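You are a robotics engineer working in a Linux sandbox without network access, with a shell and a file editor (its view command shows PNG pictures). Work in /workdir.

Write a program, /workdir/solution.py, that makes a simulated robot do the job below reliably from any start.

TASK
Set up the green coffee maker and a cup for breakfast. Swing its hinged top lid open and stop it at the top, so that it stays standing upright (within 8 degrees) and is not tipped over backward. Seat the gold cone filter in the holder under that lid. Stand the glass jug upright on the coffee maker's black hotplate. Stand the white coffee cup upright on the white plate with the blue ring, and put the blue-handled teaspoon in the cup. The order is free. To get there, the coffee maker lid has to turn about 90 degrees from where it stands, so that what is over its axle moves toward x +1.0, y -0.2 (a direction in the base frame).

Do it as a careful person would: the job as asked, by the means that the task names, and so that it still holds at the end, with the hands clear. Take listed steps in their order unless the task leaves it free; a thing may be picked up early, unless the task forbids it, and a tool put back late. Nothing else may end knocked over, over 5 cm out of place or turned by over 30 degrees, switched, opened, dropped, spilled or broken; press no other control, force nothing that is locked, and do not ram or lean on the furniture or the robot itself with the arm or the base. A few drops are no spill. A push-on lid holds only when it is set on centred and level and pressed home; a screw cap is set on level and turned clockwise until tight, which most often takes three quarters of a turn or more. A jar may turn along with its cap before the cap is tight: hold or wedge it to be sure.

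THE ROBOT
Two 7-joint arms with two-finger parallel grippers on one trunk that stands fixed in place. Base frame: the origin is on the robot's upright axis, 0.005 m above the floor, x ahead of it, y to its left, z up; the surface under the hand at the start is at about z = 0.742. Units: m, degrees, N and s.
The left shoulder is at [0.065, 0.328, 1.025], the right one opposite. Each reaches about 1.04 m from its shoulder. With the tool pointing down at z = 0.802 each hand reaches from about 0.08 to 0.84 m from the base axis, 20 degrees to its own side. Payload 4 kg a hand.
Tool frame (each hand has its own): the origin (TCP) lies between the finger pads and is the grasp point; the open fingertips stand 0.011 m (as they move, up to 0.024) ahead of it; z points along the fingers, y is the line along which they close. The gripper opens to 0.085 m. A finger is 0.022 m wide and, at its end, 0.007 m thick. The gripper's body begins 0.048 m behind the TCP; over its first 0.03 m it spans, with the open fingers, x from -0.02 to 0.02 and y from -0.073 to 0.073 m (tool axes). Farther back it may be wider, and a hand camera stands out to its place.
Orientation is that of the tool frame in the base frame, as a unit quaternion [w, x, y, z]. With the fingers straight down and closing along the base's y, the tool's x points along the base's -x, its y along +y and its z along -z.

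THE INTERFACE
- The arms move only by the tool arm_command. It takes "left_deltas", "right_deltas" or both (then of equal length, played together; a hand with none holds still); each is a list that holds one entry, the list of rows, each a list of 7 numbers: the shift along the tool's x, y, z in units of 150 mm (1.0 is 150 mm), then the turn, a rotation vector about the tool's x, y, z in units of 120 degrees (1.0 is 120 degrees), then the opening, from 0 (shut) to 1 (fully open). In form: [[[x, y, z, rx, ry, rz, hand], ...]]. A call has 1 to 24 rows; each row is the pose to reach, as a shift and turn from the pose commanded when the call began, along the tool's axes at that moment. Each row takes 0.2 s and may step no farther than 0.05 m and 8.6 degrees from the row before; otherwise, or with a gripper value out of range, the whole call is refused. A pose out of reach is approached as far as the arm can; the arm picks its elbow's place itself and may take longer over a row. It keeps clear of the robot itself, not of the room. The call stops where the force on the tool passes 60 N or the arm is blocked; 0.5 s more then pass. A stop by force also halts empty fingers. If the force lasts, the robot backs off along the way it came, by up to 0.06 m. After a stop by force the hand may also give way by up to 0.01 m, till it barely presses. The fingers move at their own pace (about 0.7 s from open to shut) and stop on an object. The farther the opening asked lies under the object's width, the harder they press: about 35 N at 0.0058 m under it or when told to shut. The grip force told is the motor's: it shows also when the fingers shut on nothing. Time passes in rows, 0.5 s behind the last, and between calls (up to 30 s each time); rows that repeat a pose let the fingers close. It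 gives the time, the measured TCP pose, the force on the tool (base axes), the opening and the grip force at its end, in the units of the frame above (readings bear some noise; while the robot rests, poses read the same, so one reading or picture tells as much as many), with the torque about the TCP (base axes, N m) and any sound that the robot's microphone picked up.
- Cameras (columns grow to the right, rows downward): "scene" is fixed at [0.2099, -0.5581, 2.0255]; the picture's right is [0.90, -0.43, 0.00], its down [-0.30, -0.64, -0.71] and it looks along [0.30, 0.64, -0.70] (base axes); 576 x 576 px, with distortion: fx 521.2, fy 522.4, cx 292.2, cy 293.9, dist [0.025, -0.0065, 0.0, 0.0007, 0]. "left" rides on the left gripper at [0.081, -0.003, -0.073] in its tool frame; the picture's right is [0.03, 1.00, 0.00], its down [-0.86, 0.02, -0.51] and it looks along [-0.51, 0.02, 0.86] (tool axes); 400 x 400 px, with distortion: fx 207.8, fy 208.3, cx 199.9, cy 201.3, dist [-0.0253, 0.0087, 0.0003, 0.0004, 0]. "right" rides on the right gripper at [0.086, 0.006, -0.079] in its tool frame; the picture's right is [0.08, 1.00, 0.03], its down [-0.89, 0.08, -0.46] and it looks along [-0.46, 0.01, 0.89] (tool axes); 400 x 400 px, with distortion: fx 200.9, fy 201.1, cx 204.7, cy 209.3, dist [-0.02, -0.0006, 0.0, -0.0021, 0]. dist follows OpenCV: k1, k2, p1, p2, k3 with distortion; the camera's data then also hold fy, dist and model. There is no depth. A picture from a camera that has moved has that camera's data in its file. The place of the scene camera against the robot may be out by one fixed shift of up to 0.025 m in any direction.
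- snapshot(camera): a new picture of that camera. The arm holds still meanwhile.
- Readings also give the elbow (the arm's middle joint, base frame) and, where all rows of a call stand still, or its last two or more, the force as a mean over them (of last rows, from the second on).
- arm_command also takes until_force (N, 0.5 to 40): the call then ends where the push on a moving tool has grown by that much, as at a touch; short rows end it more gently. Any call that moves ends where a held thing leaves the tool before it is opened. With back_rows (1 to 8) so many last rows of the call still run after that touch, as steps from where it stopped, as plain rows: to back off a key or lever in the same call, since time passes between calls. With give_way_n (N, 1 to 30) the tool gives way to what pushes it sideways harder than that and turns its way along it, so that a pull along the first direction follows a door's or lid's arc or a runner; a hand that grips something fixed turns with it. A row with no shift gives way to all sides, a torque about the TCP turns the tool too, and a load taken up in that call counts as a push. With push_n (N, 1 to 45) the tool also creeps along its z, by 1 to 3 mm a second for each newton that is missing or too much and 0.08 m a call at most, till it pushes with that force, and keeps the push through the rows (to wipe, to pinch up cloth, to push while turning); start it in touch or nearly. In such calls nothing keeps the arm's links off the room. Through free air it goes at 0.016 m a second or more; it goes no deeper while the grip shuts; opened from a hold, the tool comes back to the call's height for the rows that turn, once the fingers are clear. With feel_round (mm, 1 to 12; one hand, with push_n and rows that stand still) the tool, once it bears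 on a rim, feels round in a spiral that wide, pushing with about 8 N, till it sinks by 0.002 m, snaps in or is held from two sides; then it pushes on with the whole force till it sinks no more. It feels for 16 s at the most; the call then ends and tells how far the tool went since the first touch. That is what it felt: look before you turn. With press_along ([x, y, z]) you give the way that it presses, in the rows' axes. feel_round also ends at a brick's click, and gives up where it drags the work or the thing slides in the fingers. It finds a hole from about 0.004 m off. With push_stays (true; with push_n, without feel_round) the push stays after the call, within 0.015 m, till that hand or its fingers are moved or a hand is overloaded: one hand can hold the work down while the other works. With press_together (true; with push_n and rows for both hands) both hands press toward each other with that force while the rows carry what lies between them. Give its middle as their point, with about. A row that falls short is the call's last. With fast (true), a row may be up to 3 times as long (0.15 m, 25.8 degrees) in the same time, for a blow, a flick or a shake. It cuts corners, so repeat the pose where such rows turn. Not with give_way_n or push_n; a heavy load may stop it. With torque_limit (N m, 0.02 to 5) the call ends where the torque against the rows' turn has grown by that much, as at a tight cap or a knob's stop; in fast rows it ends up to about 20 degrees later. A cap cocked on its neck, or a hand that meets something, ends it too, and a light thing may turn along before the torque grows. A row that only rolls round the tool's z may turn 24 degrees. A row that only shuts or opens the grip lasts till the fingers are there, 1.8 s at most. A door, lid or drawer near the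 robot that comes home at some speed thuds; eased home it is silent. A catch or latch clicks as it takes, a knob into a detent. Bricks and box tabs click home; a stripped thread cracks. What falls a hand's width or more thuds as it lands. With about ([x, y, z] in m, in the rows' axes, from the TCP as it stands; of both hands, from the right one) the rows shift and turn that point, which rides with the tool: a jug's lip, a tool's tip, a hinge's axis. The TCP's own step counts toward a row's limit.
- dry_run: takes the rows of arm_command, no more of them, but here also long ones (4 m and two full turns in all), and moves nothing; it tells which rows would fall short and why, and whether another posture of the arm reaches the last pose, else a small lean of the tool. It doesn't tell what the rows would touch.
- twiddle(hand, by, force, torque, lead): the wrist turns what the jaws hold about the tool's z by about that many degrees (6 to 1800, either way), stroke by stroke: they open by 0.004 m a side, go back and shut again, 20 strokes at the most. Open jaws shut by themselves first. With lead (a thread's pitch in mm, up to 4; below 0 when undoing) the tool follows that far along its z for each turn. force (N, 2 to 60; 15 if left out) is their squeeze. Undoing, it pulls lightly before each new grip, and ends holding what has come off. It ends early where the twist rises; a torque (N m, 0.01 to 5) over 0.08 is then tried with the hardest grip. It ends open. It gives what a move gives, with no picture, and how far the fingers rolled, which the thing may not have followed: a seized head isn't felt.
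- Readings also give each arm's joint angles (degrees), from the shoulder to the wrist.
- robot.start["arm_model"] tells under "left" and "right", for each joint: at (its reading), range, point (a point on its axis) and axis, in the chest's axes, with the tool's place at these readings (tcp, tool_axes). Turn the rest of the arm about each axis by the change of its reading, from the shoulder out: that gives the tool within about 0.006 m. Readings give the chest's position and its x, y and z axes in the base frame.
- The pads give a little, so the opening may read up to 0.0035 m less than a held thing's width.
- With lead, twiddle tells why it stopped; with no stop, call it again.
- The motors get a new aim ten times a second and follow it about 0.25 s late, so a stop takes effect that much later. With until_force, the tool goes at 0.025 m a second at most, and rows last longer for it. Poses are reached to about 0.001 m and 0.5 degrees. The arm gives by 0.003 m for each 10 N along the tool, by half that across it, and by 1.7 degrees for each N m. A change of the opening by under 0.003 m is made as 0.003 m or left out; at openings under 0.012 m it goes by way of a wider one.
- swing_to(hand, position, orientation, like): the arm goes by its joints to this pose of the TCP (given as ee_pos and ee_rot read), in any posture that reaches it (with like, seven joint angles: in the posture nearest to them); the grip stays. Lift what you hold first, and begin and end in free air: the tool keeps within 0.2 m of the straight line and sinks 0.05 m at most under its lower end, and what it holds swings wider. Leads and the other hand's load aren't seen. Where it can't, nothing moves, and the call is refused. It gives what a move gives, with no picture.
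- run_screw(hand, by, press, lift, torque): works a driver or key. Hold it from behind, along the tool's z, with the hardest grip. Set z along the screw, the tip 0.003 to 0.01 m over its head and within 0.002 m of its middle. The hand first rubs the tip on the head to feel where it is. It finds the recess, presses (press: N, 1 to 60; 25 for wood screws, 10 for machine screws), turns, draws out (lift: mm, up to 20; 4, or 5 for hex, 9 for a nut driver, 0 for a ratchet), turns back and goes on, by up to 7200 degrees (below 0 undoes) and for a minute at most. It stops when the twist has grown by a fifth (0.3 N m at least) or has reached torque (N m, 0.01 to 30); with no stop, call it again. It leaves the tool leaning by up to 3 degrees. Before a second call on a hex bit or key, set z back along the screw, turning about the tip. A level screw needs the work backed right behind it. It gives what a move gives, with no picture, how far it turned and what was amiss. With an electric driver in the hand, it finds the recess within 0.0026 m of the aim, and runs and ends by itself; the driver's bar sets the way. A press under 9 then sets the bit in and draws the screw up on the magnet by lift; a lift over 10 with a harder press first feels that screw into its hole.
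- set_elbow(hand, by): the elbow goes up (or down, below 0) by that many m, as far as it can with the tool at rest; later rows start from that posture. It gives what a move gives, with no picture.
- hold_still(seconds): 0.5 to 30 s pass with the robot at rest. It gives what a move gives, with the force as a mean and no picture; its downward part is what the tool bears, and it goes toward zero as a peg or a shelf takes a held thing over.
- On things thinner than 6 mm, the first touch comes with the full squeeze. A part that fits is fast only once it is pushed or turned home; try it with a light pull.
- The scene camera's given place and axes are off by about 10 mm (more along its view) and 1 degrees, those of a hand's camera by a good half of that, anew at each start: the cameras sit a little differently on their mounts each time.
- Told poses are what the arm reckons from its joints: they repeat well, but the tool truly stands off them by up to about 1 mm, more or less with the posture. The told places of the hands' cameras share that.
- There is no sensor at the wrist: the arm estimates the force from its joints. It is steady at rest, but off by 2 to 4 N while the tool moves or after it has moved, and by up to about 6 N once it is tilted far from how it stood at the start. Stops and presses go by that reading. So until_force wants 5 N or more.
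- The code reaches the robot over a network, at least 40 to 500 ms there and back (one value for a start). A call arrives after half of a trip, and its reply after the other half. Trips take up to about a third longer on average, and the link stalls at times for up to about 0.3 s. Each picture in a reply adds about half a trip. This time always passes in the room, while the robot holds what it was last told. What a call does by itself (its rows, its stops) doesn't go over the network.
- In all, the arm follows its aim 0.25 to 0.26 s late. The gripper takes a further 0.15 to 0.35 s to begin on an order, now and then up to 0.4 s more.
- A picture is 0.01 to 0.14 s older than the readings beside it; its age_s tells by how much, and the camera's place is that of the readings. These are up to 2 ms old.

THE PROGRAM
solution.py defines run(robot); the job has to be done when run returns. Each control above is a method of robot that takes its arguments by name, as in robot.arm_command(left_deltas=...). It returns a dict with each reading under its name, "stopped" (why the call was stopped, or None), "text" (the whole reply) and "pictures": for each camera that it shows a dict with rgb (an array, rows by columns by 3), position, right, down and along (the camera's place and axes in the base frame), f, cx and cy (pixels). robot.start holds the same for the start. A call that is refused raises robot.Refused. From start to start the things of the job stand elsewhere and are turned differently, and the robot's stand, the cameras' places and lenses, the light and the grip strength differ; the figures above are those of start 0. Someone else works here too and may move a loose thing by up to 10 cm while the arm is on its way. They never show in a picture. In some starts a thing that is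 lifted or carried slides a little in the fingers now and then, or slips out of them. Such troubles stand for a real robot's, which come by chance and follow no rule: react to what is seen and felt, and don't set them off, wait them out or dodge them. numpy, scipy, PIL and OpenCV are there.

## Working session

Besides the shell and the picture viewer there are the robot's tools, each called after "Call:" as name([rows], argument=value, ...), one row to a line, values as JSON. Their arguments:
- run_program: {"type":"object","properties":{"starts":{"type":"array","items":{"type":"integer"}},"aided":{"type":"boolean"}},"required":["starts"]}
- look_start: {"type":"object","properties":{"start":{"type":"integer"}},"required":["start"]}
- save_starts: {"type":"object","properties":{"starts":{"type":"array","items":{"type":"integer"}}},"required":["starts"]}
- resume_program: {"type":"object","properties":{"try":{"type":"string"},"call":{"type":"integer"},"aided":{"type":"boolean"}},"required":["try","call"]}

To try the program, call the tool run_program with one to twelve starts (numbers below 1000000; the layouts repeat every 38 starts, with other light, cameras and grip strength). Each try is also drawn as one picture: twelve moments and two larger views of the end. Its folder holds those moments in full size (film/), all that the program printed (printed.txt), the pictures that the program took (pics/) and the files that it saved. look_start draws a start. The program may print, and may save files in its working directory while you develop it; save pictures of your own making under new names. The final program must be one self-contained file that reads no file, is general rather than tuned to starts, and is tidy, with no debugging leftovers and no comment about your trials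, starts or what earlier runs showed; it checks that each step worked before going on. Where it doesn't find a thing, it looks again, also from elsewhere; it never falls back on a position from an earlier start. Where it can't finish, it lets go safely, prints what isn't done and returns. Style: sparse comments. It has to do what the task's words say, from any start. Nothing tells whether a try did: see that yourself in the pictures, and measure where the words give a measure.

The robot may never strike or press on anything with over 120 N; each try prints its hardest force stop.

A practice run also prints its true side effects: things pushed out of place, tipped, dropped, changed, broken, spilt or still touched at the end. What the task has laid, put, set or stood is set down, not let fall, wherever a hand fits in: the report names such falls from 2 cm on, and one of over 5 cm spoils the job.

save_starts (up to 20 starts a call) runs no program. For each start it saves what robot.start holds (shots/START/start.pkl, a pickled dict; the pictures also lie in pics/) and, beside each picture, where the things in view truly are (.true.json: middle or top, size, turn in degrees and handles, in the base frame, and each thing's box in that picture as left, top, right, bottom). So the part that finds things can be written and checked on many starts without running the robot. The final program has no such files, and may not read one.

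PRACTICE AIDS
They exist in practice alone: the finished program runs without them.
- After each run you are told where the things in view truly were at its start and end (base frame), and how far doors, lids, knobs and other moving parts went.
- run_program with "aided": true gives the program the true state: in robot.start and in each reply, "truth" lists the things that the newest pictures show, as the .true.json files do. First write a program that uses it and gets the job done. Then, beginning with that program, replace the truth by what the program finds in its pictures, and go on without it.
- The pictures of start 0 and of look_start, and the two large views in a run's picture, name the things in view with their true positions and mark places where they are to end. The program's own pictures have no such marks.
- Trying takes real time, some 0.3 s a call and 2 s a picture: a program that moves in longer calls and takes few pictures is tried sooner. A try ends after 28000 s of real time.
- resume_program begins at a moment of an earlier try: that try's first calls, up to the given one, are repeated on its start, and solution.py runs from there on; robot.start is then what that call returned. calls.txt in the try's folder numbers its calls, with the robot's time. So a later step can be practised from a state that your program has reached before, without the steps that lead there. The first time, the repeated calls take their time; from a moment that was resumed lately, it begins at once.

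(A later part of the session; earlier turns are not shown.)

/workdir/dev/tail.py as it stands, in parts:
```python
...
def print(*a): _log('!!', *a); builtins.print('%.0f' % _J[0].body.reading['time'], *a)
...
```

```bash
sed -n 1000,1420p /workdir/solution.py
```

```text
    def takes(self, name, grips):
        """The grips that each hand has room for: cost, hand, grip, tool pose and room."""
        for hand in HANDS:
            beside = {part: self.solids(hand, [(name, part)]) for part in ("handle", "wall")}
            for grip in grips:
                take = compose(self.things[name].pose, grip.pose)
                reach = [backed(take, gap) for gap in (HOVER, HOVER / 2, 0)]
                if all(map(self.body.arms[hand].may_reach, reach)):
                    room = self.hand_room(hand, reach, grip.opening, beside[grip.part])
                    if room > 0.002:
                        yield grip.cost + 300 * max(0.0, 0.014 - room) + self.whim(name), hand, grip, take, room

    def carry(self, name, grips, routes):
        """The cheapest hand, grip and route with which the thing can be taken and landed, or None."""
        options = [(cost + route.cost, k, *how)
                   for cost, *how in self.takes(name, grips) for k, route in enumerate(routes)]
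        is_open = functools.cache(lambda hand, k: self.load_passes(hand, name, routes[k], 1))
        solids, tried = {hand: self.solids(hand, [name]) for hand in HANDS}, collections.Counter()
        for _, k, hand, grip, take, room in sorted(options, key=lambda option: option[0]):
            poses = [backed(take, HOVER), take, *tool_poses(routes[k], grip.pose)]
            if tried[hand, id(grip)] > 12 or not all(map(self.body.arms[hand].may_reach, poses)) or not is_open(hand, k):
                continue
            path = between(poses[2], poses[3:], 0.025, 10)
            if self.hand_room(hand, path, grip.opening, solids[hand]) > min(0.008, room - 0.001):
                posture = self.entry(hand, poses, solids[hand])
                if posture is not None:
                    return Thing(name=name, hand=hand, posture=posture, route=routes[k],
                                 grip=grip.pose, part=grip.part, opening=grip.opening, width=grip.width)
                tried[hand, id(grip)] += 1
        return None

    def to_place(self, name):
        thing, (grips, routes) = self.things[name], WAYS[name]
        return None if is_tipped(name, thing) else self.carry(name, grips(thing), routes(self.things))

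    def to_feet(self, name):
        thing = self.things[name]
        goals = standing_goals(name, thing, [at(middle_of(thing), self.scene.level)])
        routes = [route for goal in goals for route in turning_routes(thing, goal)]
        return self.carry(name, turning_grips(name, thing), routes)

    def supposing(self, name, pose, planning):
        thing = self.things[name]
        self.things[name] = Thing(pose=pose, size=thing.size)
        plan = planning(name)
        self.things[name] = thing
        return plan

    def to_handier(self, name):
        """A plan to stand the thing up, turn it or shift it toward a place where something has safely stood."""
        thing = self.things[name]
        here = at(middle_of(thing), self.scene.level)
        places = [here] + [here + (spot - here) * far / max(apart(spot, here), far)
                           for far in (0.05, 0.12) for spot in self.scene.safe_spots]
        means = [(turning_grips(name, thing), standing_goals(name, thing, places), self.to_place)]
        if name == "spoon":
            means += [(raking_grips(thing, place - here), [shifted(thing.pose, place - here)], self.to_place)
                      for place in places[:0:-1]]
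        else:
            means.append((rim_grips(name, thing), standing_goals(name, thing, places), self.to_place))
        if is_tipped(name, thing):
            means.append((turning_grips(name, thing) + rim_grips(name, thing), lying_goals(thing, places), self.to_feet))
        first = None
        for grips, goals, sequel in means:
            for goal in goals:
                plan = differs(goal, thing.pose, 0.03, 15) and self.carry(name, grips, turning_routes(thing, goal))
                if plan and self.supposing(name, goal, sequel):
                    return plan
                first = first or plan
        return first

    def lift_lid(self):
        """The cheapest way to get the fingers under the lid's tab and raise it upright, or None."""
        angles = [self.scene.lid_angle - 2, *np.linspace(self.scene.lid_angle, 89, 19)]
        options = list(itertools.product(((90, 100), (82, 108)), (15, 25, 5), (("right", 1), ("left", -1))))
        for leans, azimuth, (hand, side) in sorted(options, key=lambda option: options.index(option) / 3 + self.whim("lid")):
            arc = lid_push(self.things["maker"], angles, side * azimuth, leans)
            poses = [backed(arc[0], HOVER), *arc, backed(arc[-1], HOVER)]
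            if self.hand_room(hand, poses, 0, self.solids(hand, ["lid", ("maker", "rim")])) > 0:
                posture = self.entry(hand, poses, self.solids(hand, ["lid"]))
                if posture is not None:
                    return Thing(name="lid", hand=hand, posture=posture, arc=arc, angle=angles[-1])
        return None

    def can_follow(self, plan, poses):
        return self.passes(plan.hand, self.body.joints(plan.hand), poses, self.solids(plan.hand, [plan.name]), 0)

    def onward(self, plan, routes):
        """The nearest landing that the thing in the hand can be taken to."""
        (p, R), solids = self.things[plan.name].pose, self.solids(plan.hand, [plan.name])

        def effort(route):
            return route.cost + 30 * np.linalg.norm(route.landing[0][0] - p) + 5 * angle_between(R, route.landing[0][1])

        for route in sorted(routes, key=effort):
            route.way = []
            poses = tool_poses(route, plan.grip)
            path = between(self.body.pose(plan.hand), poses, 0.025, 10)
            has_room = self.hand_room(plan.hand, path, plan.opening, solids) > 0
            if has_room and self.load_passes(plan.hand, plan.name, route, 0) and self.can_follow(plan, poses):
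                return route
        raise Failed("there is no way on from here")


def tool_poses(route, grip):
    poses = [compose(pose, grip) for pose in (*route.way, *route.landing)]
    return [*poses, backed(poses[-1], HOVER)]


# ---------------------------------------------------------------- grips and routes
# A grip is the tool's pose in the thing's frame. A route lists the thing's poses on the way and in landing.

def pinch(cost, point, axes, width, opening, depth, part="handle"):
    """The grip whose fingertips, shut to that width, end so deep past the point."""
    return Thing(cost=cost, pose=backed((point, axes), fingertip(width) - depth), width=width, opening=opening, part=part)


def jug_grips(_jug):
    return [pinch(abs(lean - 68) / 15, JUG_GRIP, tool_frame(180, lean), 0.022, 0.05, 0.018) for lean in (68, 60, 76)]


def jug_routes(things):
    """Low over the worktop where it is free, up to the hotplate, then in under the holder with the handle outward."""
    maker, (p, R) = things["maker"], things["jug"].pose
    low, high = 0.012, HOTPLATE_HEIGHT + 0.011
    routes = []
    for handle, side in itertools.product(range(105, 256, 15), (135, 155, 180)):
        end = maker.pose[1] @ turn(UP, handle)

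        def out(distance, z):
            return in_maker(maker, *heading(side)[:2] * distance, z), end

        cost = abs(handle - 150) / 60 + abs(side - 150) / 60 + angle_between(R, end) / 2
        ways = [(p + UP * low, R), out(0.2, low), out(0.2, high)], [(at(p, maker.pose[0][2] + high), R)]
        landing = [out(0.145, high), out(0, high), out(0, HOTPLATE_HEIGHT)]
        routes += [Thing(cost=cost + k, way=way, landing=landing, onto=["maker"]) for k, way in enumerate(ways)]
    return routes


def filter_grips(_filter):
    return [pinch(abs(lean - 52) / 15, UP * FILTER_BAR, tool_frame(azimuth, lean), 0.0065, 0.04, 0.015)
            for azimuth in (0, 180) for lean in (52, 60, 44, 66)]


def filter_routes(things):
    """Up beside the maker, over the holder and down into it."""
    maker, (p, R) = things["maker"], things["filter"].pose
    over = in_maker(maker, 0, 0, HOLDER_TOP + 0.022)
    beside = over + min(0.165, apart(p, over)) * heading(bearing(p - over))
    routes = []
    for yaw, swing in itertools.product(range(0, 360, 15), (0, -15, 15)):
        end = turn(UP, yaw)
        high = end @ turn([0, 1, 0], swing)
        routes.append(Thing(cost=abs(swing) / 8 + angle_between(R, end) / 2, onto=["maker"],
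                            way=[(p + UP * 0.13, R), (beside, high)],
                            landing=[(over, high), (over - UP * 0.09, end), (in_maker(maker, 0, 0, HOLDER_SEAT), end)]))
    return routes


def rim_grips(name, thing):
    """Grips with one finger inside a vessel."""
    radius, height, flare = RIMS[name]
    grips = []
    for azimuth, lean, roll, side in itertools.product(range(0, 360, 20), (5, 25, 45, 60), (0, 180), (-1, 1)):
        axes = tool_frame(azimuth, lean, roll)
        outward = side * axes[:, 1]
        if lean < 1200 * radius + 10:
            point, axes = thing.size * (UP * height + radius * outward), turn(np.cross(UP, outward), flare) @ axes
            grips.append(pinch(5 + abs(lean - 15) / 20, point, axes, 0.0055, 0.028, 0.015, "wall"))
    return grips


def waist_grips(cup, leans):
    """Grips round the cup, the first lean being the best."""
    r = CUP_RADIUS * cup.size
    return [pinch(abs(lean - leans[0]) / 30 + roll / 180, UP * 1.2 * r, tool_frame(azimuth, lean, roll),
                  2 * r, FULL_OPEN, 0.012, "wall")
            for azimuth, lean, roll in itertools.product(range(0, 360, 15), leans, (0, 180))]


def cup_grips(cup):
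    return waist_grips(cup, (25, 8, 40, 55)) + rim_grips("cup", cup)


def cup_routes(things):
    maker, plate, (p, R) = things["maker"], things["plate"], things["cup"].pose
    goal = plate.pose[0] + UP * PLATE_FLOOR * plate.size
    z = plate.pose[0][2] + PLATE_HEIGHT * plate.size + 0.016
    routes = []
    for angle, detour in itertools.product(range(-120, 121, 30), (0, 0.05, 0.1)):
        middle = (p + goal) / 2
        middle = middle + detour * heading(bearing(middle - maker.pose[0]))
        end = turn(UP, yaw_of((p, R)) + angle)
        routes.append(Thing(cost=abs(angle) / 120 + detour * 5, onto=["plate"],
                            way=[(at(p, z), R), (at(middle, z), turn(UP, angle / 2) @ R)],
                            landing=[(at(goal, z), end), (goal, end)]))
    return routes


def spoon_grips(spoon):
    grips = []
    for along, lean, roll in itertools.product((-0.28, -0.2, -0.36), (20, 10, 30, 0, -12, 42, -24), (0, 180)):
        cost, height = abs(along + 0.26) * 8 + abs(lean - 18) / 15, 0.011 * np.sin(np.radians(abs(lean))) + 0.001
        tip = np.array([along * SPOON_LENGTH * spoon.size + 0.007 * np.sign(lean), 0, height])
        grips.append(pinch(cost, tip, tool_frame(0, lean, roll), 0.0115 * spoon.size, 0.026, 0))
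    return grips


def raking_grips(spoon, shift):
    """The fingertips' lower edges on the worktop behind the spoon's side or end, to sweep it along by the shift."""
    along, across, _ = shift @ spoon.pose[1]
    if abs(across) > 0.5 * abs(along):
        behind, distance, opening = -90 * np.sign(across), 0.018, 0.04
    else:
        behind, distance, opening = 180 * (along > 0), 0.018 + SPOON_LENGTH * spoon.size / 2, 0.0
    grips = []
    for side, skew, lean in itertools.product((0, 180), (0, -15, 15), (35, 20, 48)):
        axes, edge = tool_frame(behind + side + skew, lean), heading(behind) * (distance + abs(skew) / 2000) - [0.005, 0, 0]
        grips.append(pinch(abs(skew) / 15 + abs(lean - 35) / 15, edge + 0.011 * axes[:, 0], axes, opening, opening, 0))
    return grips


def spoon_routes(things):
    """Bowl first and steeply down into the cup, then over till the handle is near the rim."""
    cup, (p, R) = things["cup"], things["spoon"].pose
    routes = []
    for azimuth, detour in itertools.product(range(0, 360, 15), (0, 0.07)):
        middle = at((p + cup.pose[0]) / 2, cup.pose[0][2] + CUP_HEIGHT * cup.size + 0.045)
        middle = middle + detour * heading(bearing(middle - things["maker"].pose[0]))
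        angle = wrap(azimuth - yaw_of((p, R)))
        landing = [spoon_pose(cup, ahead, height, azimuth, slope)
                   for ahead, height, slope in ((0, CUP_HEIGHT + 0.018, 65), (0.007, 0.023, 65), (0.01, 0.009, 55))]
        routes.append(Thing(cost=abs(angle) / 120 + detour * 5, landing=landing, onto=["cup", "plate"],
                            way=[(p + UP * 0.03, R), (middle, turn(UP, angle / 2) @ R @ turn([0, 1, 0], 20))]))
    return routes


def turning_grips(name, thing):
    """Grips with which the wrist can turn a thing round or stand it up."""
    if name == "jug":
        return [pinch(abs(lean - 15) / 60, JUG_GRIP + [-0.004, 0, 0.002], tool_frame(180, lean, roll), 0.022, 0.05, 0.014)
                for lean in (0, 15, 30, 45) for roll in (0, 180)]
    if name == "filter":
        return [pinch(abs(lean) / 60 + abs(side) / 15, UP * FILTER_BAR,
                      turn([1, 0, 0], side) @ tool_frame(180, lean, roll), 0.0065, 0.03, 0.014)
                for lean, side, roll in itertools.product(range(-60, 61, 20), (0, -15, 15), (0, 180))]
    return waist_grips(thing, (25, 8, 40, 55, 70, 90)) if name == "cup" else spoon_grips(thing)


def is_tipped(name, thing):
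    return name != "spoon" and tilt_of(thing.pose) > 20


def middle_of(thing):
    return thing.pose[0] + 0.04 * thing.pose[1][:, 2]


def aligned(R, axis):
    """The axes brought by the shortest turn to have their z along the given axis."""
    return turn(np.cross(R[:, 2], axis) + [1e-9, 0, 0], np.degrees(np.arccos(np.clip(R[:, 2] @ axis, -1, 1)))) @ R


def righted_yaw(pose):
    return bearing(aligned(pose[1], UP)[:, 0])


def standing_goals(name, thing, places):
    own = righted_yaw(thing.pose)
    return [(place, turn(UP, yaw))
            for yaws in (HANDY_YAWS[name], (own, own + 60, own - 60)) for place in places for yaw in yaws]


def lying_goals(thing, places):
    """Still on its side, but with its mouth toward the robot."""
    (p, R), middle = thing.pose, middle_of(thing)
    turns = [turn(UP, azimuth - bearing(R[:, 2])) for azimuth in (-120, -160, 160, 120)]
    return [(at(place, middle[2]) + change @ (p - middle), change @ R) for place in places for change in turns]


def turning_routes(thing, goal):
    (p, R), (place, end) = thing.pose, goal
    lift = UP * (0.012 + tilt_of(thing.pose) / 4000)
    short = wrap(righted_yaw(goal) - righted_yaw(thing.pose))
    routes = []
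    for angle in (short, short - np.copysign(360, short)):
        if abs(angle) < 230:
            way = [(p + (place - p) * t + lift, turn(UP, angle * (t - 1)) @ end) for t in (1 / 3, 2 / 3)]
            routes.append(Thing(cost=abs(angle) / 180, onto=[], way=[(p + lift, R), *way],
                                landing=[shifted(goal, UP * 0.012), goal]))
    return routes


HANDY_YAWS = {"jug": (115, 145), "filter": (120, 60), "cup": (0, 120), "spoon": (20, 90)}
WAYS = {"jug": (jug_grips, jug_routes), "filter": (filter_grips, filter_routes),
        "cup": (cup_grips, cup_routes), "spoon": (spoon_grips, spoon_routes)}


def lid_push(maker, angles, azimuth, leans):
    """Poses of the shut fingers with the upper edge of their tips under the lid's tab."""
    poses = []
    for angle in angles:
        R = maker.pose[1] @ tool_frame(azimuth, np.interp(angle, [0, 90], leans))
        touch = compose(lid_pose(maker, angle), (np.array([-0.269, 0, -0.004]), np.eye(3)))[0]
        poses.append((touch - R @ [0.011, 0.006 * np.clip(azimuth / 5, -1, 1), fingertip(0)], R))
    return poses


# ---------------------------------------------------------------- what is known of the scene

class Scene:
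    SURE, LIKELY = 0.55, 0.35
    LOOSE = ("plate", "jug", "filter", "cup", "spoon")
    TIPPED = {"jug": (34, 96), "filter": (70,), "cup": (62, 86)}

    def __init__(self):
        self.things, self.unsure, self.safe_spots = {}, {"maker", "lid", *self.LOOSE}, []
        self.level, self.lid_angle = 0.9, 0.0  # a kitchen worktop's usual height, until it is measured

    def grounds(self, views, name):
        others = {other: thing for other, thing in self.things.items() if other != name}
        return [backdrop(view, others) for view in views if view.camera.tint is not None]

    def searched(self, name, grounds, tilts=()):
        grid, allowed = level_grid(self.level, STEP), 1
        if name != "maker":
            u, v, _ = np.moveaxis((grid - self.things["maker"].pose[0]) @ self.things["maker"].pose[1], -1, 0)
            front, back, left = (-0.34, 0.26, 0.29) if name in self.LOOSE else (0.1, 0.29, -0.1)
            allowed = (front < u) & (u < back) & (-0.41 < v) & (v < left)
        size = self.things["plate"].size if name in ("plate", "cup", "spoon") and "plate" in self.things else 1.0
        found = search(name, size, grounds, grid, allowed, tilts)
        return max(found, key=lambda thing: thing.support + thing.score - 0.25 * self.clashes(name, thing))

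    def clashes(self, name, thing):
        solids = [solid for other in self.things.keys() - {name} for solid in solids_of(other, self.things[other]).values()]
        return name == "spoon" and clearance(placed(balls_of(name, thing), thing.pose), solids) < -0.015

    def homes(self, name):
        """The poses that the thing can have where it belongs."""
        maker, upright = self.things["maker"], turn(UP, yaw_of(self.things[name].pose))
        if name in ("jug", "filter"):
            return [(in_maker(maker, 0, 0, HOTPLATE_HEIGHT if name == "jug" else HOLDER_SEAT), upright)]
        if name == "cup" and "plate" in self.things:
            middle = self.things["plate"].pose[0] + UP * PLATE_FLOOR * self.things["plate"].size
            return [(middle + off, upright) for off in (0, *circle(0.018, 0, 6), *circle(0.035, 0, 12))]
        if name == "spoon" and "cup" in self.things:
            return [spoon_pose(self.things["cup"], 0.015, 0.007, azimuth, 48) for azimuth in range(0, 360, 15)]
        return []

    def fits(self, name, grounds):
        """Fits where the thing was, where it belongs, and anywhere on the worktop: upright, propped up or tipped."""
        known = self.things.get(name)
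        if known:
            kept = fit(name, known, grounds, freedoms_at(known.pose))
            turned = fit(name, spun(name, kept, grounds), grounds, freedoms_at(known.pose)) if name in ROUND else kept
            yield turned if turned.support > kept.support + 0.04 else kept
            homes = [fit(name, Thing(pose=pose, size=known.size), grounds, freedoms_at(pose), (6, 3))
                     for pose in self.homes(name)]
            yield from sorted(homes, key=lambda thing: -thing.support)[:1]
        found = self.searched(name, grounds)
        yield found
        if name in WAYS:
            yield fit(name, found, grounds, FREE, (6, 5, 4, 3))
        if name in self.TIPPED:
            yield self.searched(name, grounds, self.TIPPED[name])

    def update(self, views, names):
        for name in names:
            if name == "lid":
                self.update_lid(views)
            else:
                self.update_thing(views, name)

    def update_thing(self, views, name):
        known, best = self.things.get(name), None
        for found in self.fits(name, self.grounds(views, name)):
            if best is None or found.support > max(best.support + 0.1, 0.45):
                best = found
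            if best.support > self.SURE:
                break
        if best.support < self.LIKELY:
            self.unsure.add(name)
            return
        self.unsure.discard(name)
        if name != "maker":
            self.things[name] = best
        elif known is None or len(views) > 5 or differs(best.pose, known.pose, 0.008, 4):
            self.things[name] = best
            self.set_lid(self.lid_angle)

    def drop(self, name):
        thing = self.things[name]
        thing.pose = at(thing.pose[0], self.level), turn(UP, yaw_of(thing.pose))
        self.unsure.add(name)

    def set_lid(self, angle):
        self.lid_angle = angle
        self.things["lid"] = Thing(pose=lid_pose(self.things["maker"], angle), size=1.0)

    def update_lid(self, views):
        maker, grounds = self.things["maker"], self.grounds(views, "lid")
        lids = [Thing(pose=lid_pose(maker, angle), size=1.0) for angle in range(0, 101, 5)]
        best = max((fit("lid", lid, grounds, HINGED, (6, 3)) for lid in lids), key=lambda lid: lid.support)
        self.unsure.add("lid")
        if best.support > self.LIKELY:
            self.unsure.discard("lid")
            self.set_lid(float(np.degrees(rotvec(maker.pose[1].T @ best.pose[1])[1])))

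    def done(self, name):
        if self.unsure & {name, GOALS[name][0]}:
            return False
        if name == "lid":
            return abs(self.lid_angle - 90) < 5
        pose, base = self.things[name].pose, self.things[GOALS[name][0]]
        if name == "spoon":
            bowl = pose[0] + 0.35 * SPOON_LENGTH * base.size * pose[1][:, 0]
            return apart(bowl, base.pose[0]) < 0.022 and bowl[2] - base.pose[0][2] < 0.04 and tilt_of(base.pose) < 8
        home, leeway = self.homes(name)[0][0], 0.025 if name == "cup" else 0.012
        return apart(pose[0], home) < leeway and abs(pose[0][2] - home[2]) < 0.005 and tilt_of(pose) < 6


def freedoms_at(pose):
```

```bash
sed -n 1420,1700p /workdir/solution.py
```

```text
def freedoms_at(pose):
    return LEVEL if tilt_of(pose) < 0.1 else FREE


GOALS = {"jug": ("maker", "the jug is to stand on the hotplate"), "lid": ("maker", "the lid is to stand upright"),
         "filter": ("maker", "the filter is to sit in its holder"), "cup": ("plate", "the cup is to stand on the plate"),
         "spoon": ("cup", "the spoon is to be in the cup")}


# ---------------------------------------------------------------- the job

class Job:
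    REST = {"left": (np.array([0.30, 0.36, 1.25]), tool_frame(-35, 55)),
            "right": (np.array([0.33, -0.36, 1.25]), tool_frame(40, 55))}
    # Places to look from: hand, point in the maker's frame, azimuth and lean. The last shows the raised lid.
    VANTAGES = [("left", (-0.21, 0.16, 0.26), -80, 30), ("left", (-0.22, 0.19, 0.27), -50, 70),
                ("right", (-0.1, -0.32, 0.27), 75, 30), ("right", (-0.04, -0.25, 0.27), 10, 35),
                ("right", (-0.12, -0.3, 0.27), 25, 68), ("right", (-0.08, -0.2, 0.42), 38, 100)]
    WATCHED = ("maker", "lid", *Scene.LOOSE)
    AFTER = {"filter": "lid", "spoon": "cup"}

    def __init__(self, robot):
        self.body, self.scene = Body(robot), Scene()
        self.things, self.planner = self.scene.things, Planner(self.body, self.scene)
        self.plan, self.trail = None, []

    def rest(self, hands=HANDS):
        for hand in hands:
            for _ in range(3):
                with contextlib.suppress(Failed):
                    if not differs(self.body.pose(hand), self.REST[hand], 0.02, 8) or self.planner.go(hand, self.REST[hand]):
                        break
                self.body.move(hand, [shifted(backed(self.body.pose(hand), 0.04), 0.04 * UP)], 0.01, until_force=8)

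    def glance(self):
        return [self.body.view(camera) for camera in CAMERAS]

    def tour(self, vantages, stray=0.0):
        """Views from the vantages, or from near them, with the hands that are free."""
        views = []
        for hand, stops in itertools.groupby(vantages, lambda vantage: vantage[0]):
            if self.plan and self.plan.hand == hand:
                continue
            for _, point, azimuth, lean in stops:
                for spread in (stray, 0.02, 0.03, 0.04, 0.05):
                    off = self.planner.random.uniform(-spread, spread, 4)
                    pose = point + off[:3], tool_frame(azimuth + 300 * off[3], lean)
                    if self.planner.go(hand, compose(self.things["maker"].pose, pose)):
                        views.append(self.body.view(hand))
                        break
            self.rest([hand])
        return views

    def find_maker(self):
        """Looks from the resting places, then higher and lower; returns the views taken."""
        views = [self.body.view(camera, self.body.robot.start) for camera in CAMERAS]
        for lean in (0, -15, 15):
            for hand in HANDS:
                self.planner.go(hand, compose(self.REST[hand], (np.zeros(3), turn([0, 1, 0], lean))))
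            views += self.glance()
            with contextlib.suppress(Failed):
                self.scene.level = calibrate(views, self.scene.level)
                self.scene.update(views, ["maker"])
            if "maker" in self.things:
                return views
        raise Failed("the coffee maker is not found")

    def survey(self):
        scene = self.scene
        views = self.find_maker() + self.tour(self.VANTAGES[:-1])
        scene.level = calibrate(views, scene.level)
        self.things.clear()
        scene.update(views, ["maker"])
        self.require("maker")
        scene.update(views, ["bottle", "roll", *scene.LOOSE, "maker", "lid"])
        if scene.unsure.intersection(self.WATCHED):
            self.look(self.WATCHED)
        scene.safe_spots = [self.things[name].pose[0] for name in ("plate", "jug", "filter") if name in self.things]

    def look(self, needed):
        """Brings the scene up to date, looking from elsewhere too if a needed thing is not made out."""
        scene, views = self.scene, self.glance()
        names = [name for name in self.WATCHED if not (self.trail and name in (self.plan.name, "lid"))]
        scene.update(views, names)
        for stray in (0.0, 0.05):
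            if scene.unsure.intersection(needed):
                scene.update(self.tour(self.VANTAGES, stray) + self.glance(), names)
        return views

    def require(self, *names):
        for name in self.scene.unsure.intersection(names):
            raise Stuck(f"the {name} is not made out")

    def open_lid(self):
        body, scene = self.body, self.scene
        if scene.lid_angle > 90:
            raise Stuck("it is tipped over backward")
        plan = self.planner.lift_lid()
        if plan is None:
            raise Stuck("no arm can follow it")
        body.grip(plan.hand, 0)
        self.approach(plan, plan.arc)
        scene.unsure.add("lid")
        if body.move(plan.hand, plan.arc[:1], 0.01, until_force=8):
            raise Failed("the fingers meet something on the way")
        if body.move(plan.hand, plan.arc[1:], 0.012, until_force=20):
            raise Failed("the fingers meet too much resistance")
        scene.set_lid(plan.angle)

    def approach(self, plan, poses):
        self.planner.travel(plan.hand, plan.posture)
        if not self.planner.can_follow(plan, poses):
            raise Failed("the arm has come in a posture that cannot go on")
        self.plan = plan

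    def confirm(self, planned):
        """Looks whether everything is still where it was when the plan was made."""
        scene, name = self.scene, self.plan.name
        scene.update(self.glance(), ["maker", *scene.LOOSE])
        for other, pose in planned.items():
            if apart(self.things[other].pose[0], pose[0]) > 0.012:
                raise Failed(f"the {other} has been moved")
        thing = self.things[name]
        if self.plan.part == "wall":
            thing.pose = thing.pose[0], aligned(planned[name][1], thing.pose[1][:, 2])
        if name in scene.unsure or differs(thing.pose, planned[name], 0.012, 8):
            raise Failed("it is no longer as it was")

    def close_in(self, plan):
        """Reaches for the thing in stages, seeing each time that it is still there."""
        name, hand = plan.name, plan.hand
        planned = {other: thing.pose for other, thing in self.things.items()}
        self.body.grip(hand, plan.opening)
        self.approach(plan, [compose(planned[name], plan.grip), *tool_poses(plan.route, plan.grip)])
        for gap in (0.025, 0.0):
            self.confirm(planned)
            self.reach(hand, backed(compose(self.things[name].pose, plan.grip), gap), to_touch=name == "spoon" and gap == 0)
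        self.confirm(planned)

    def take(self, plan):
        body, hand = self.body, plan.hand
        self.close_in(plan)
        width = body.grip(hand, 0)
        if abs(width - plan.width) > 0.003 + 0.06 * plan.width:
            body.grip(hand, plan.opening)
            raise Failed(f"the fingers close to {width:.3f} m instead of {plan.width:.3f} m")
        self.trail = [body.pose(hand)]
        plan.grip = compose(inverse(self.things[plan.name].pose), body.pose(hand))

    def reach(self, hand, pose, to_touch):
        """With to_touch, the fingers feel for the surface under a flat thing and then rise enough to close."""
        self.body.move(hand, [backed(pose, 0.004), shifted(pose, -0.006 * UP)] if to_touch else [pose], 0.005, until_force=7)
        if differs(self.body.pose(hand), pose, 0.008 if to_touch else 0.004, 4):
            raise Failed("the fingers meet something on the way")
        if to_touch:
            self.body.move(hand, [shifted(self.body.pose(hand), 0.0025 * UP)])

    def lead(self, poses, step, **guard):
        """Takes the held thing through the poses; returns why it stopped short, or None."""
        body, plan = self.body, self.plan
        for pose in poses:
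            stopped = body.move(plan.hand, [compose(pose, plan.grip)], step, **guard)
            self.trail.append(body.pose(plan.hand))
            self.things[plan.name].pose = compose(self.trail[-1], inverse(plan.grip))
            if body.width(plan.hand) < plan.width / 2 or "left the tool" in (stopped or ""):
                self.trail = []
                self.scene.drop(plan.name)
                body.grip(plan.hand, plan.opening)
                raise Failed("it has slipped out of the fingers")
            if stopped:
                return stopped
        return None

    def line_up(self, routes):
        """Looks how the thing sits in the fingers and where its goal is, till it is ready to land."""
        scene, plan = self.scene, self.plan
        for leeway in (1, 1.5, 2, 2.5, 2.5):
            views = self.look(plan.route.onto[:1])
            self.require(*plan.route.onto[:1])
            held = fit(plan.name, self.things[plan.name], scene.grounds(views, plan.name), sliding(plan.grip), (8, 6, 4, 3))
            if held.support > scene.LIKELY and differs(held.pose, self.things[plan.name].pose, 0.005, 3):
                self.things[plan.name], plan.grip = held, compose(inverse(held.pose), self.body.pose(plan.hand))
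            plan.route = self.planner.onward(plan, routes())
            ready = not differs(self.things[plan.name].pose, plan.route.landing[0], 0.008 * leeway, 5 * leeway)
            if self.lead(plan.route.landing[:1], 0.015):
                break
            if ready:
                return
        raise Failed("it cannot be lined up")

    def land(self):
        """Lowers the thing till it is felt to bear; tells whether it is then where it should be."""
        *near, end = self.plan.route.landing
        if self.lead(near[1:], 0.005, until_force=8):
            return False
        self.lead([end, shifted(end, -0.006 * UP)], 0.003, until_force=6)
        return not differs(self.things[self.plan.name].pose, end, 0.012, 8)

    def transfer(self, plan, routes):
        self.take(plan)
        if self.lead([*plan.route.way, plan.route.landing[0]], 0.02):
            raise Failed("something is in its way")
        for _ in range(3):
            self.line_up(routes)
            gate = len(self.trail)
            if self.land():
                self.things[plan.name].pose = plan.route.landing[-1]
                self.trail = self.trail[-1:]
                return
            self.retrace(gate)
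        raise Failed("it does not go into its place")

    def retrace(self, kept):
        while len(self.trail) > kept:
            self.trail.pop()
            self.body.move(self.plan.hand, self.trail[-1:], 0.01, until_force=7 if len(self.trail) == 1 else 20)

    def withdraw(self):
        """Puts back what has not been landed, lets go and backs off."""
        if self.trail:
            self.retrace(1)
            self.body.grip(self.plan.hand, self.plan.opening)
        if self.plan:
            self.body.move(self.plan.hand, [backed(self.body.pose(self.plan.hand), HOVER)], 0.015)
        self.plan, self.trail = None, []

    def rake(self, plan):
        """Sweeps a flat thing over the worktop with the fingertips."""
        self.close_in(plan)
        thing, goal = self.things[plan.name], plan.route.landing[-1]
        shift, start = at(goal[0] - thing.pose[0], 0), shifted(self.body.pose(plan.hand), -0.001 * UP)
        thing.pose = goal
        if self.body.move(plan.hand, [start, shifted(start, shift + 0.008 * unit(shift))], 0.008, until_force=12):
            raise Failed("something is in its way")

    def put(self, name):
        """Takes the thing to its place or, if no hand can from where it is, makes it handier."""
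        if plan := self.planner.to_place(name):
            self.transfer(plan, lambda: WAYS[name][1](self.things))
        elif not (plan := self.planner.to_handier(name)):
            raise Stuck("no hand can take it from where it is")
        elif plan.width < plan.opening:
            self.transfer(plan, lambda: [plan.route])
        else:
            self.rake(plan)

    def attempt(self, name):
        """Tries one step; tells whether it is worth going on with this thing."""
        hopeful = True
        try:
            self.require(name, GOALS[name][0])
            self.open_lid() if name == "lid" else self.put(name)
        except (Failed, self.body.robot.Refused) as trouble:
            print(f"{name}: {trouble}")
            hopeful = not isinstance(trouble, Stuck)
        self.planner.attempts[name] += 1
        self.withdraw()
        self.rest()
        self.look(self.WATCHED)
        return hopeful

    def is_due(self, name):
        return not self.scene.done(name) and (name not in self.AFTER or self.scene.done(self.AFTER[name]))

    def work(self):
        self.survey()
        for name in [*GOALS] * 3:
            for _ in range(5):
                if not (self.is_due(name) and self.attempt(name)):
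                    break


def run(robot):
    job = Job(robot)
    for stage in (job.work, job.withdraw, job.rest):
        try:
            stage()
        except Exception as trouble:
            print(f"Cannot go on: {trouble}")
    missing = [words for name, (_, words) in GOALS.items() if not job.scene.done(name)]
    print("Not done: " + "; ".join(missing) if missing else "All done.")
```

```bash
cd /workdir && awk 'length>125' solution.py | wc -l; python -m pyflakes solution.py 2>&1 | head; python - <<'E'
import ast,re,collections
s=open('/workdir/solution.py').read()
t=ast.parse(s)
names=set()
for n in ast.walk(t):
    if isinstance(n,(ast.FunctionDef,ast.ClassDef)): names.add(n.name)
    if isinstance(n,ast.Name) and isinstance(n.ctx,ast.Store): names.add(n.id)
    if isinstance(n,ast.Attribute) and isinstance(n.ctx,ast.Store): names.add(n.attr)
    if isinstance(n,ast.arg): names.add(n.arg)
print([n for n in names if len(re.findall(r'\b'+n+r'\b',s))<2])
print(re.findall(r'truth|open\(|pickle|DEV|imwrite|np\.save',s))
E
cp solution.py dev/final_024.py
```

```text
0
python3.13: No module named pyflakes
['run', '_filter', '_jug']
['open(']
```

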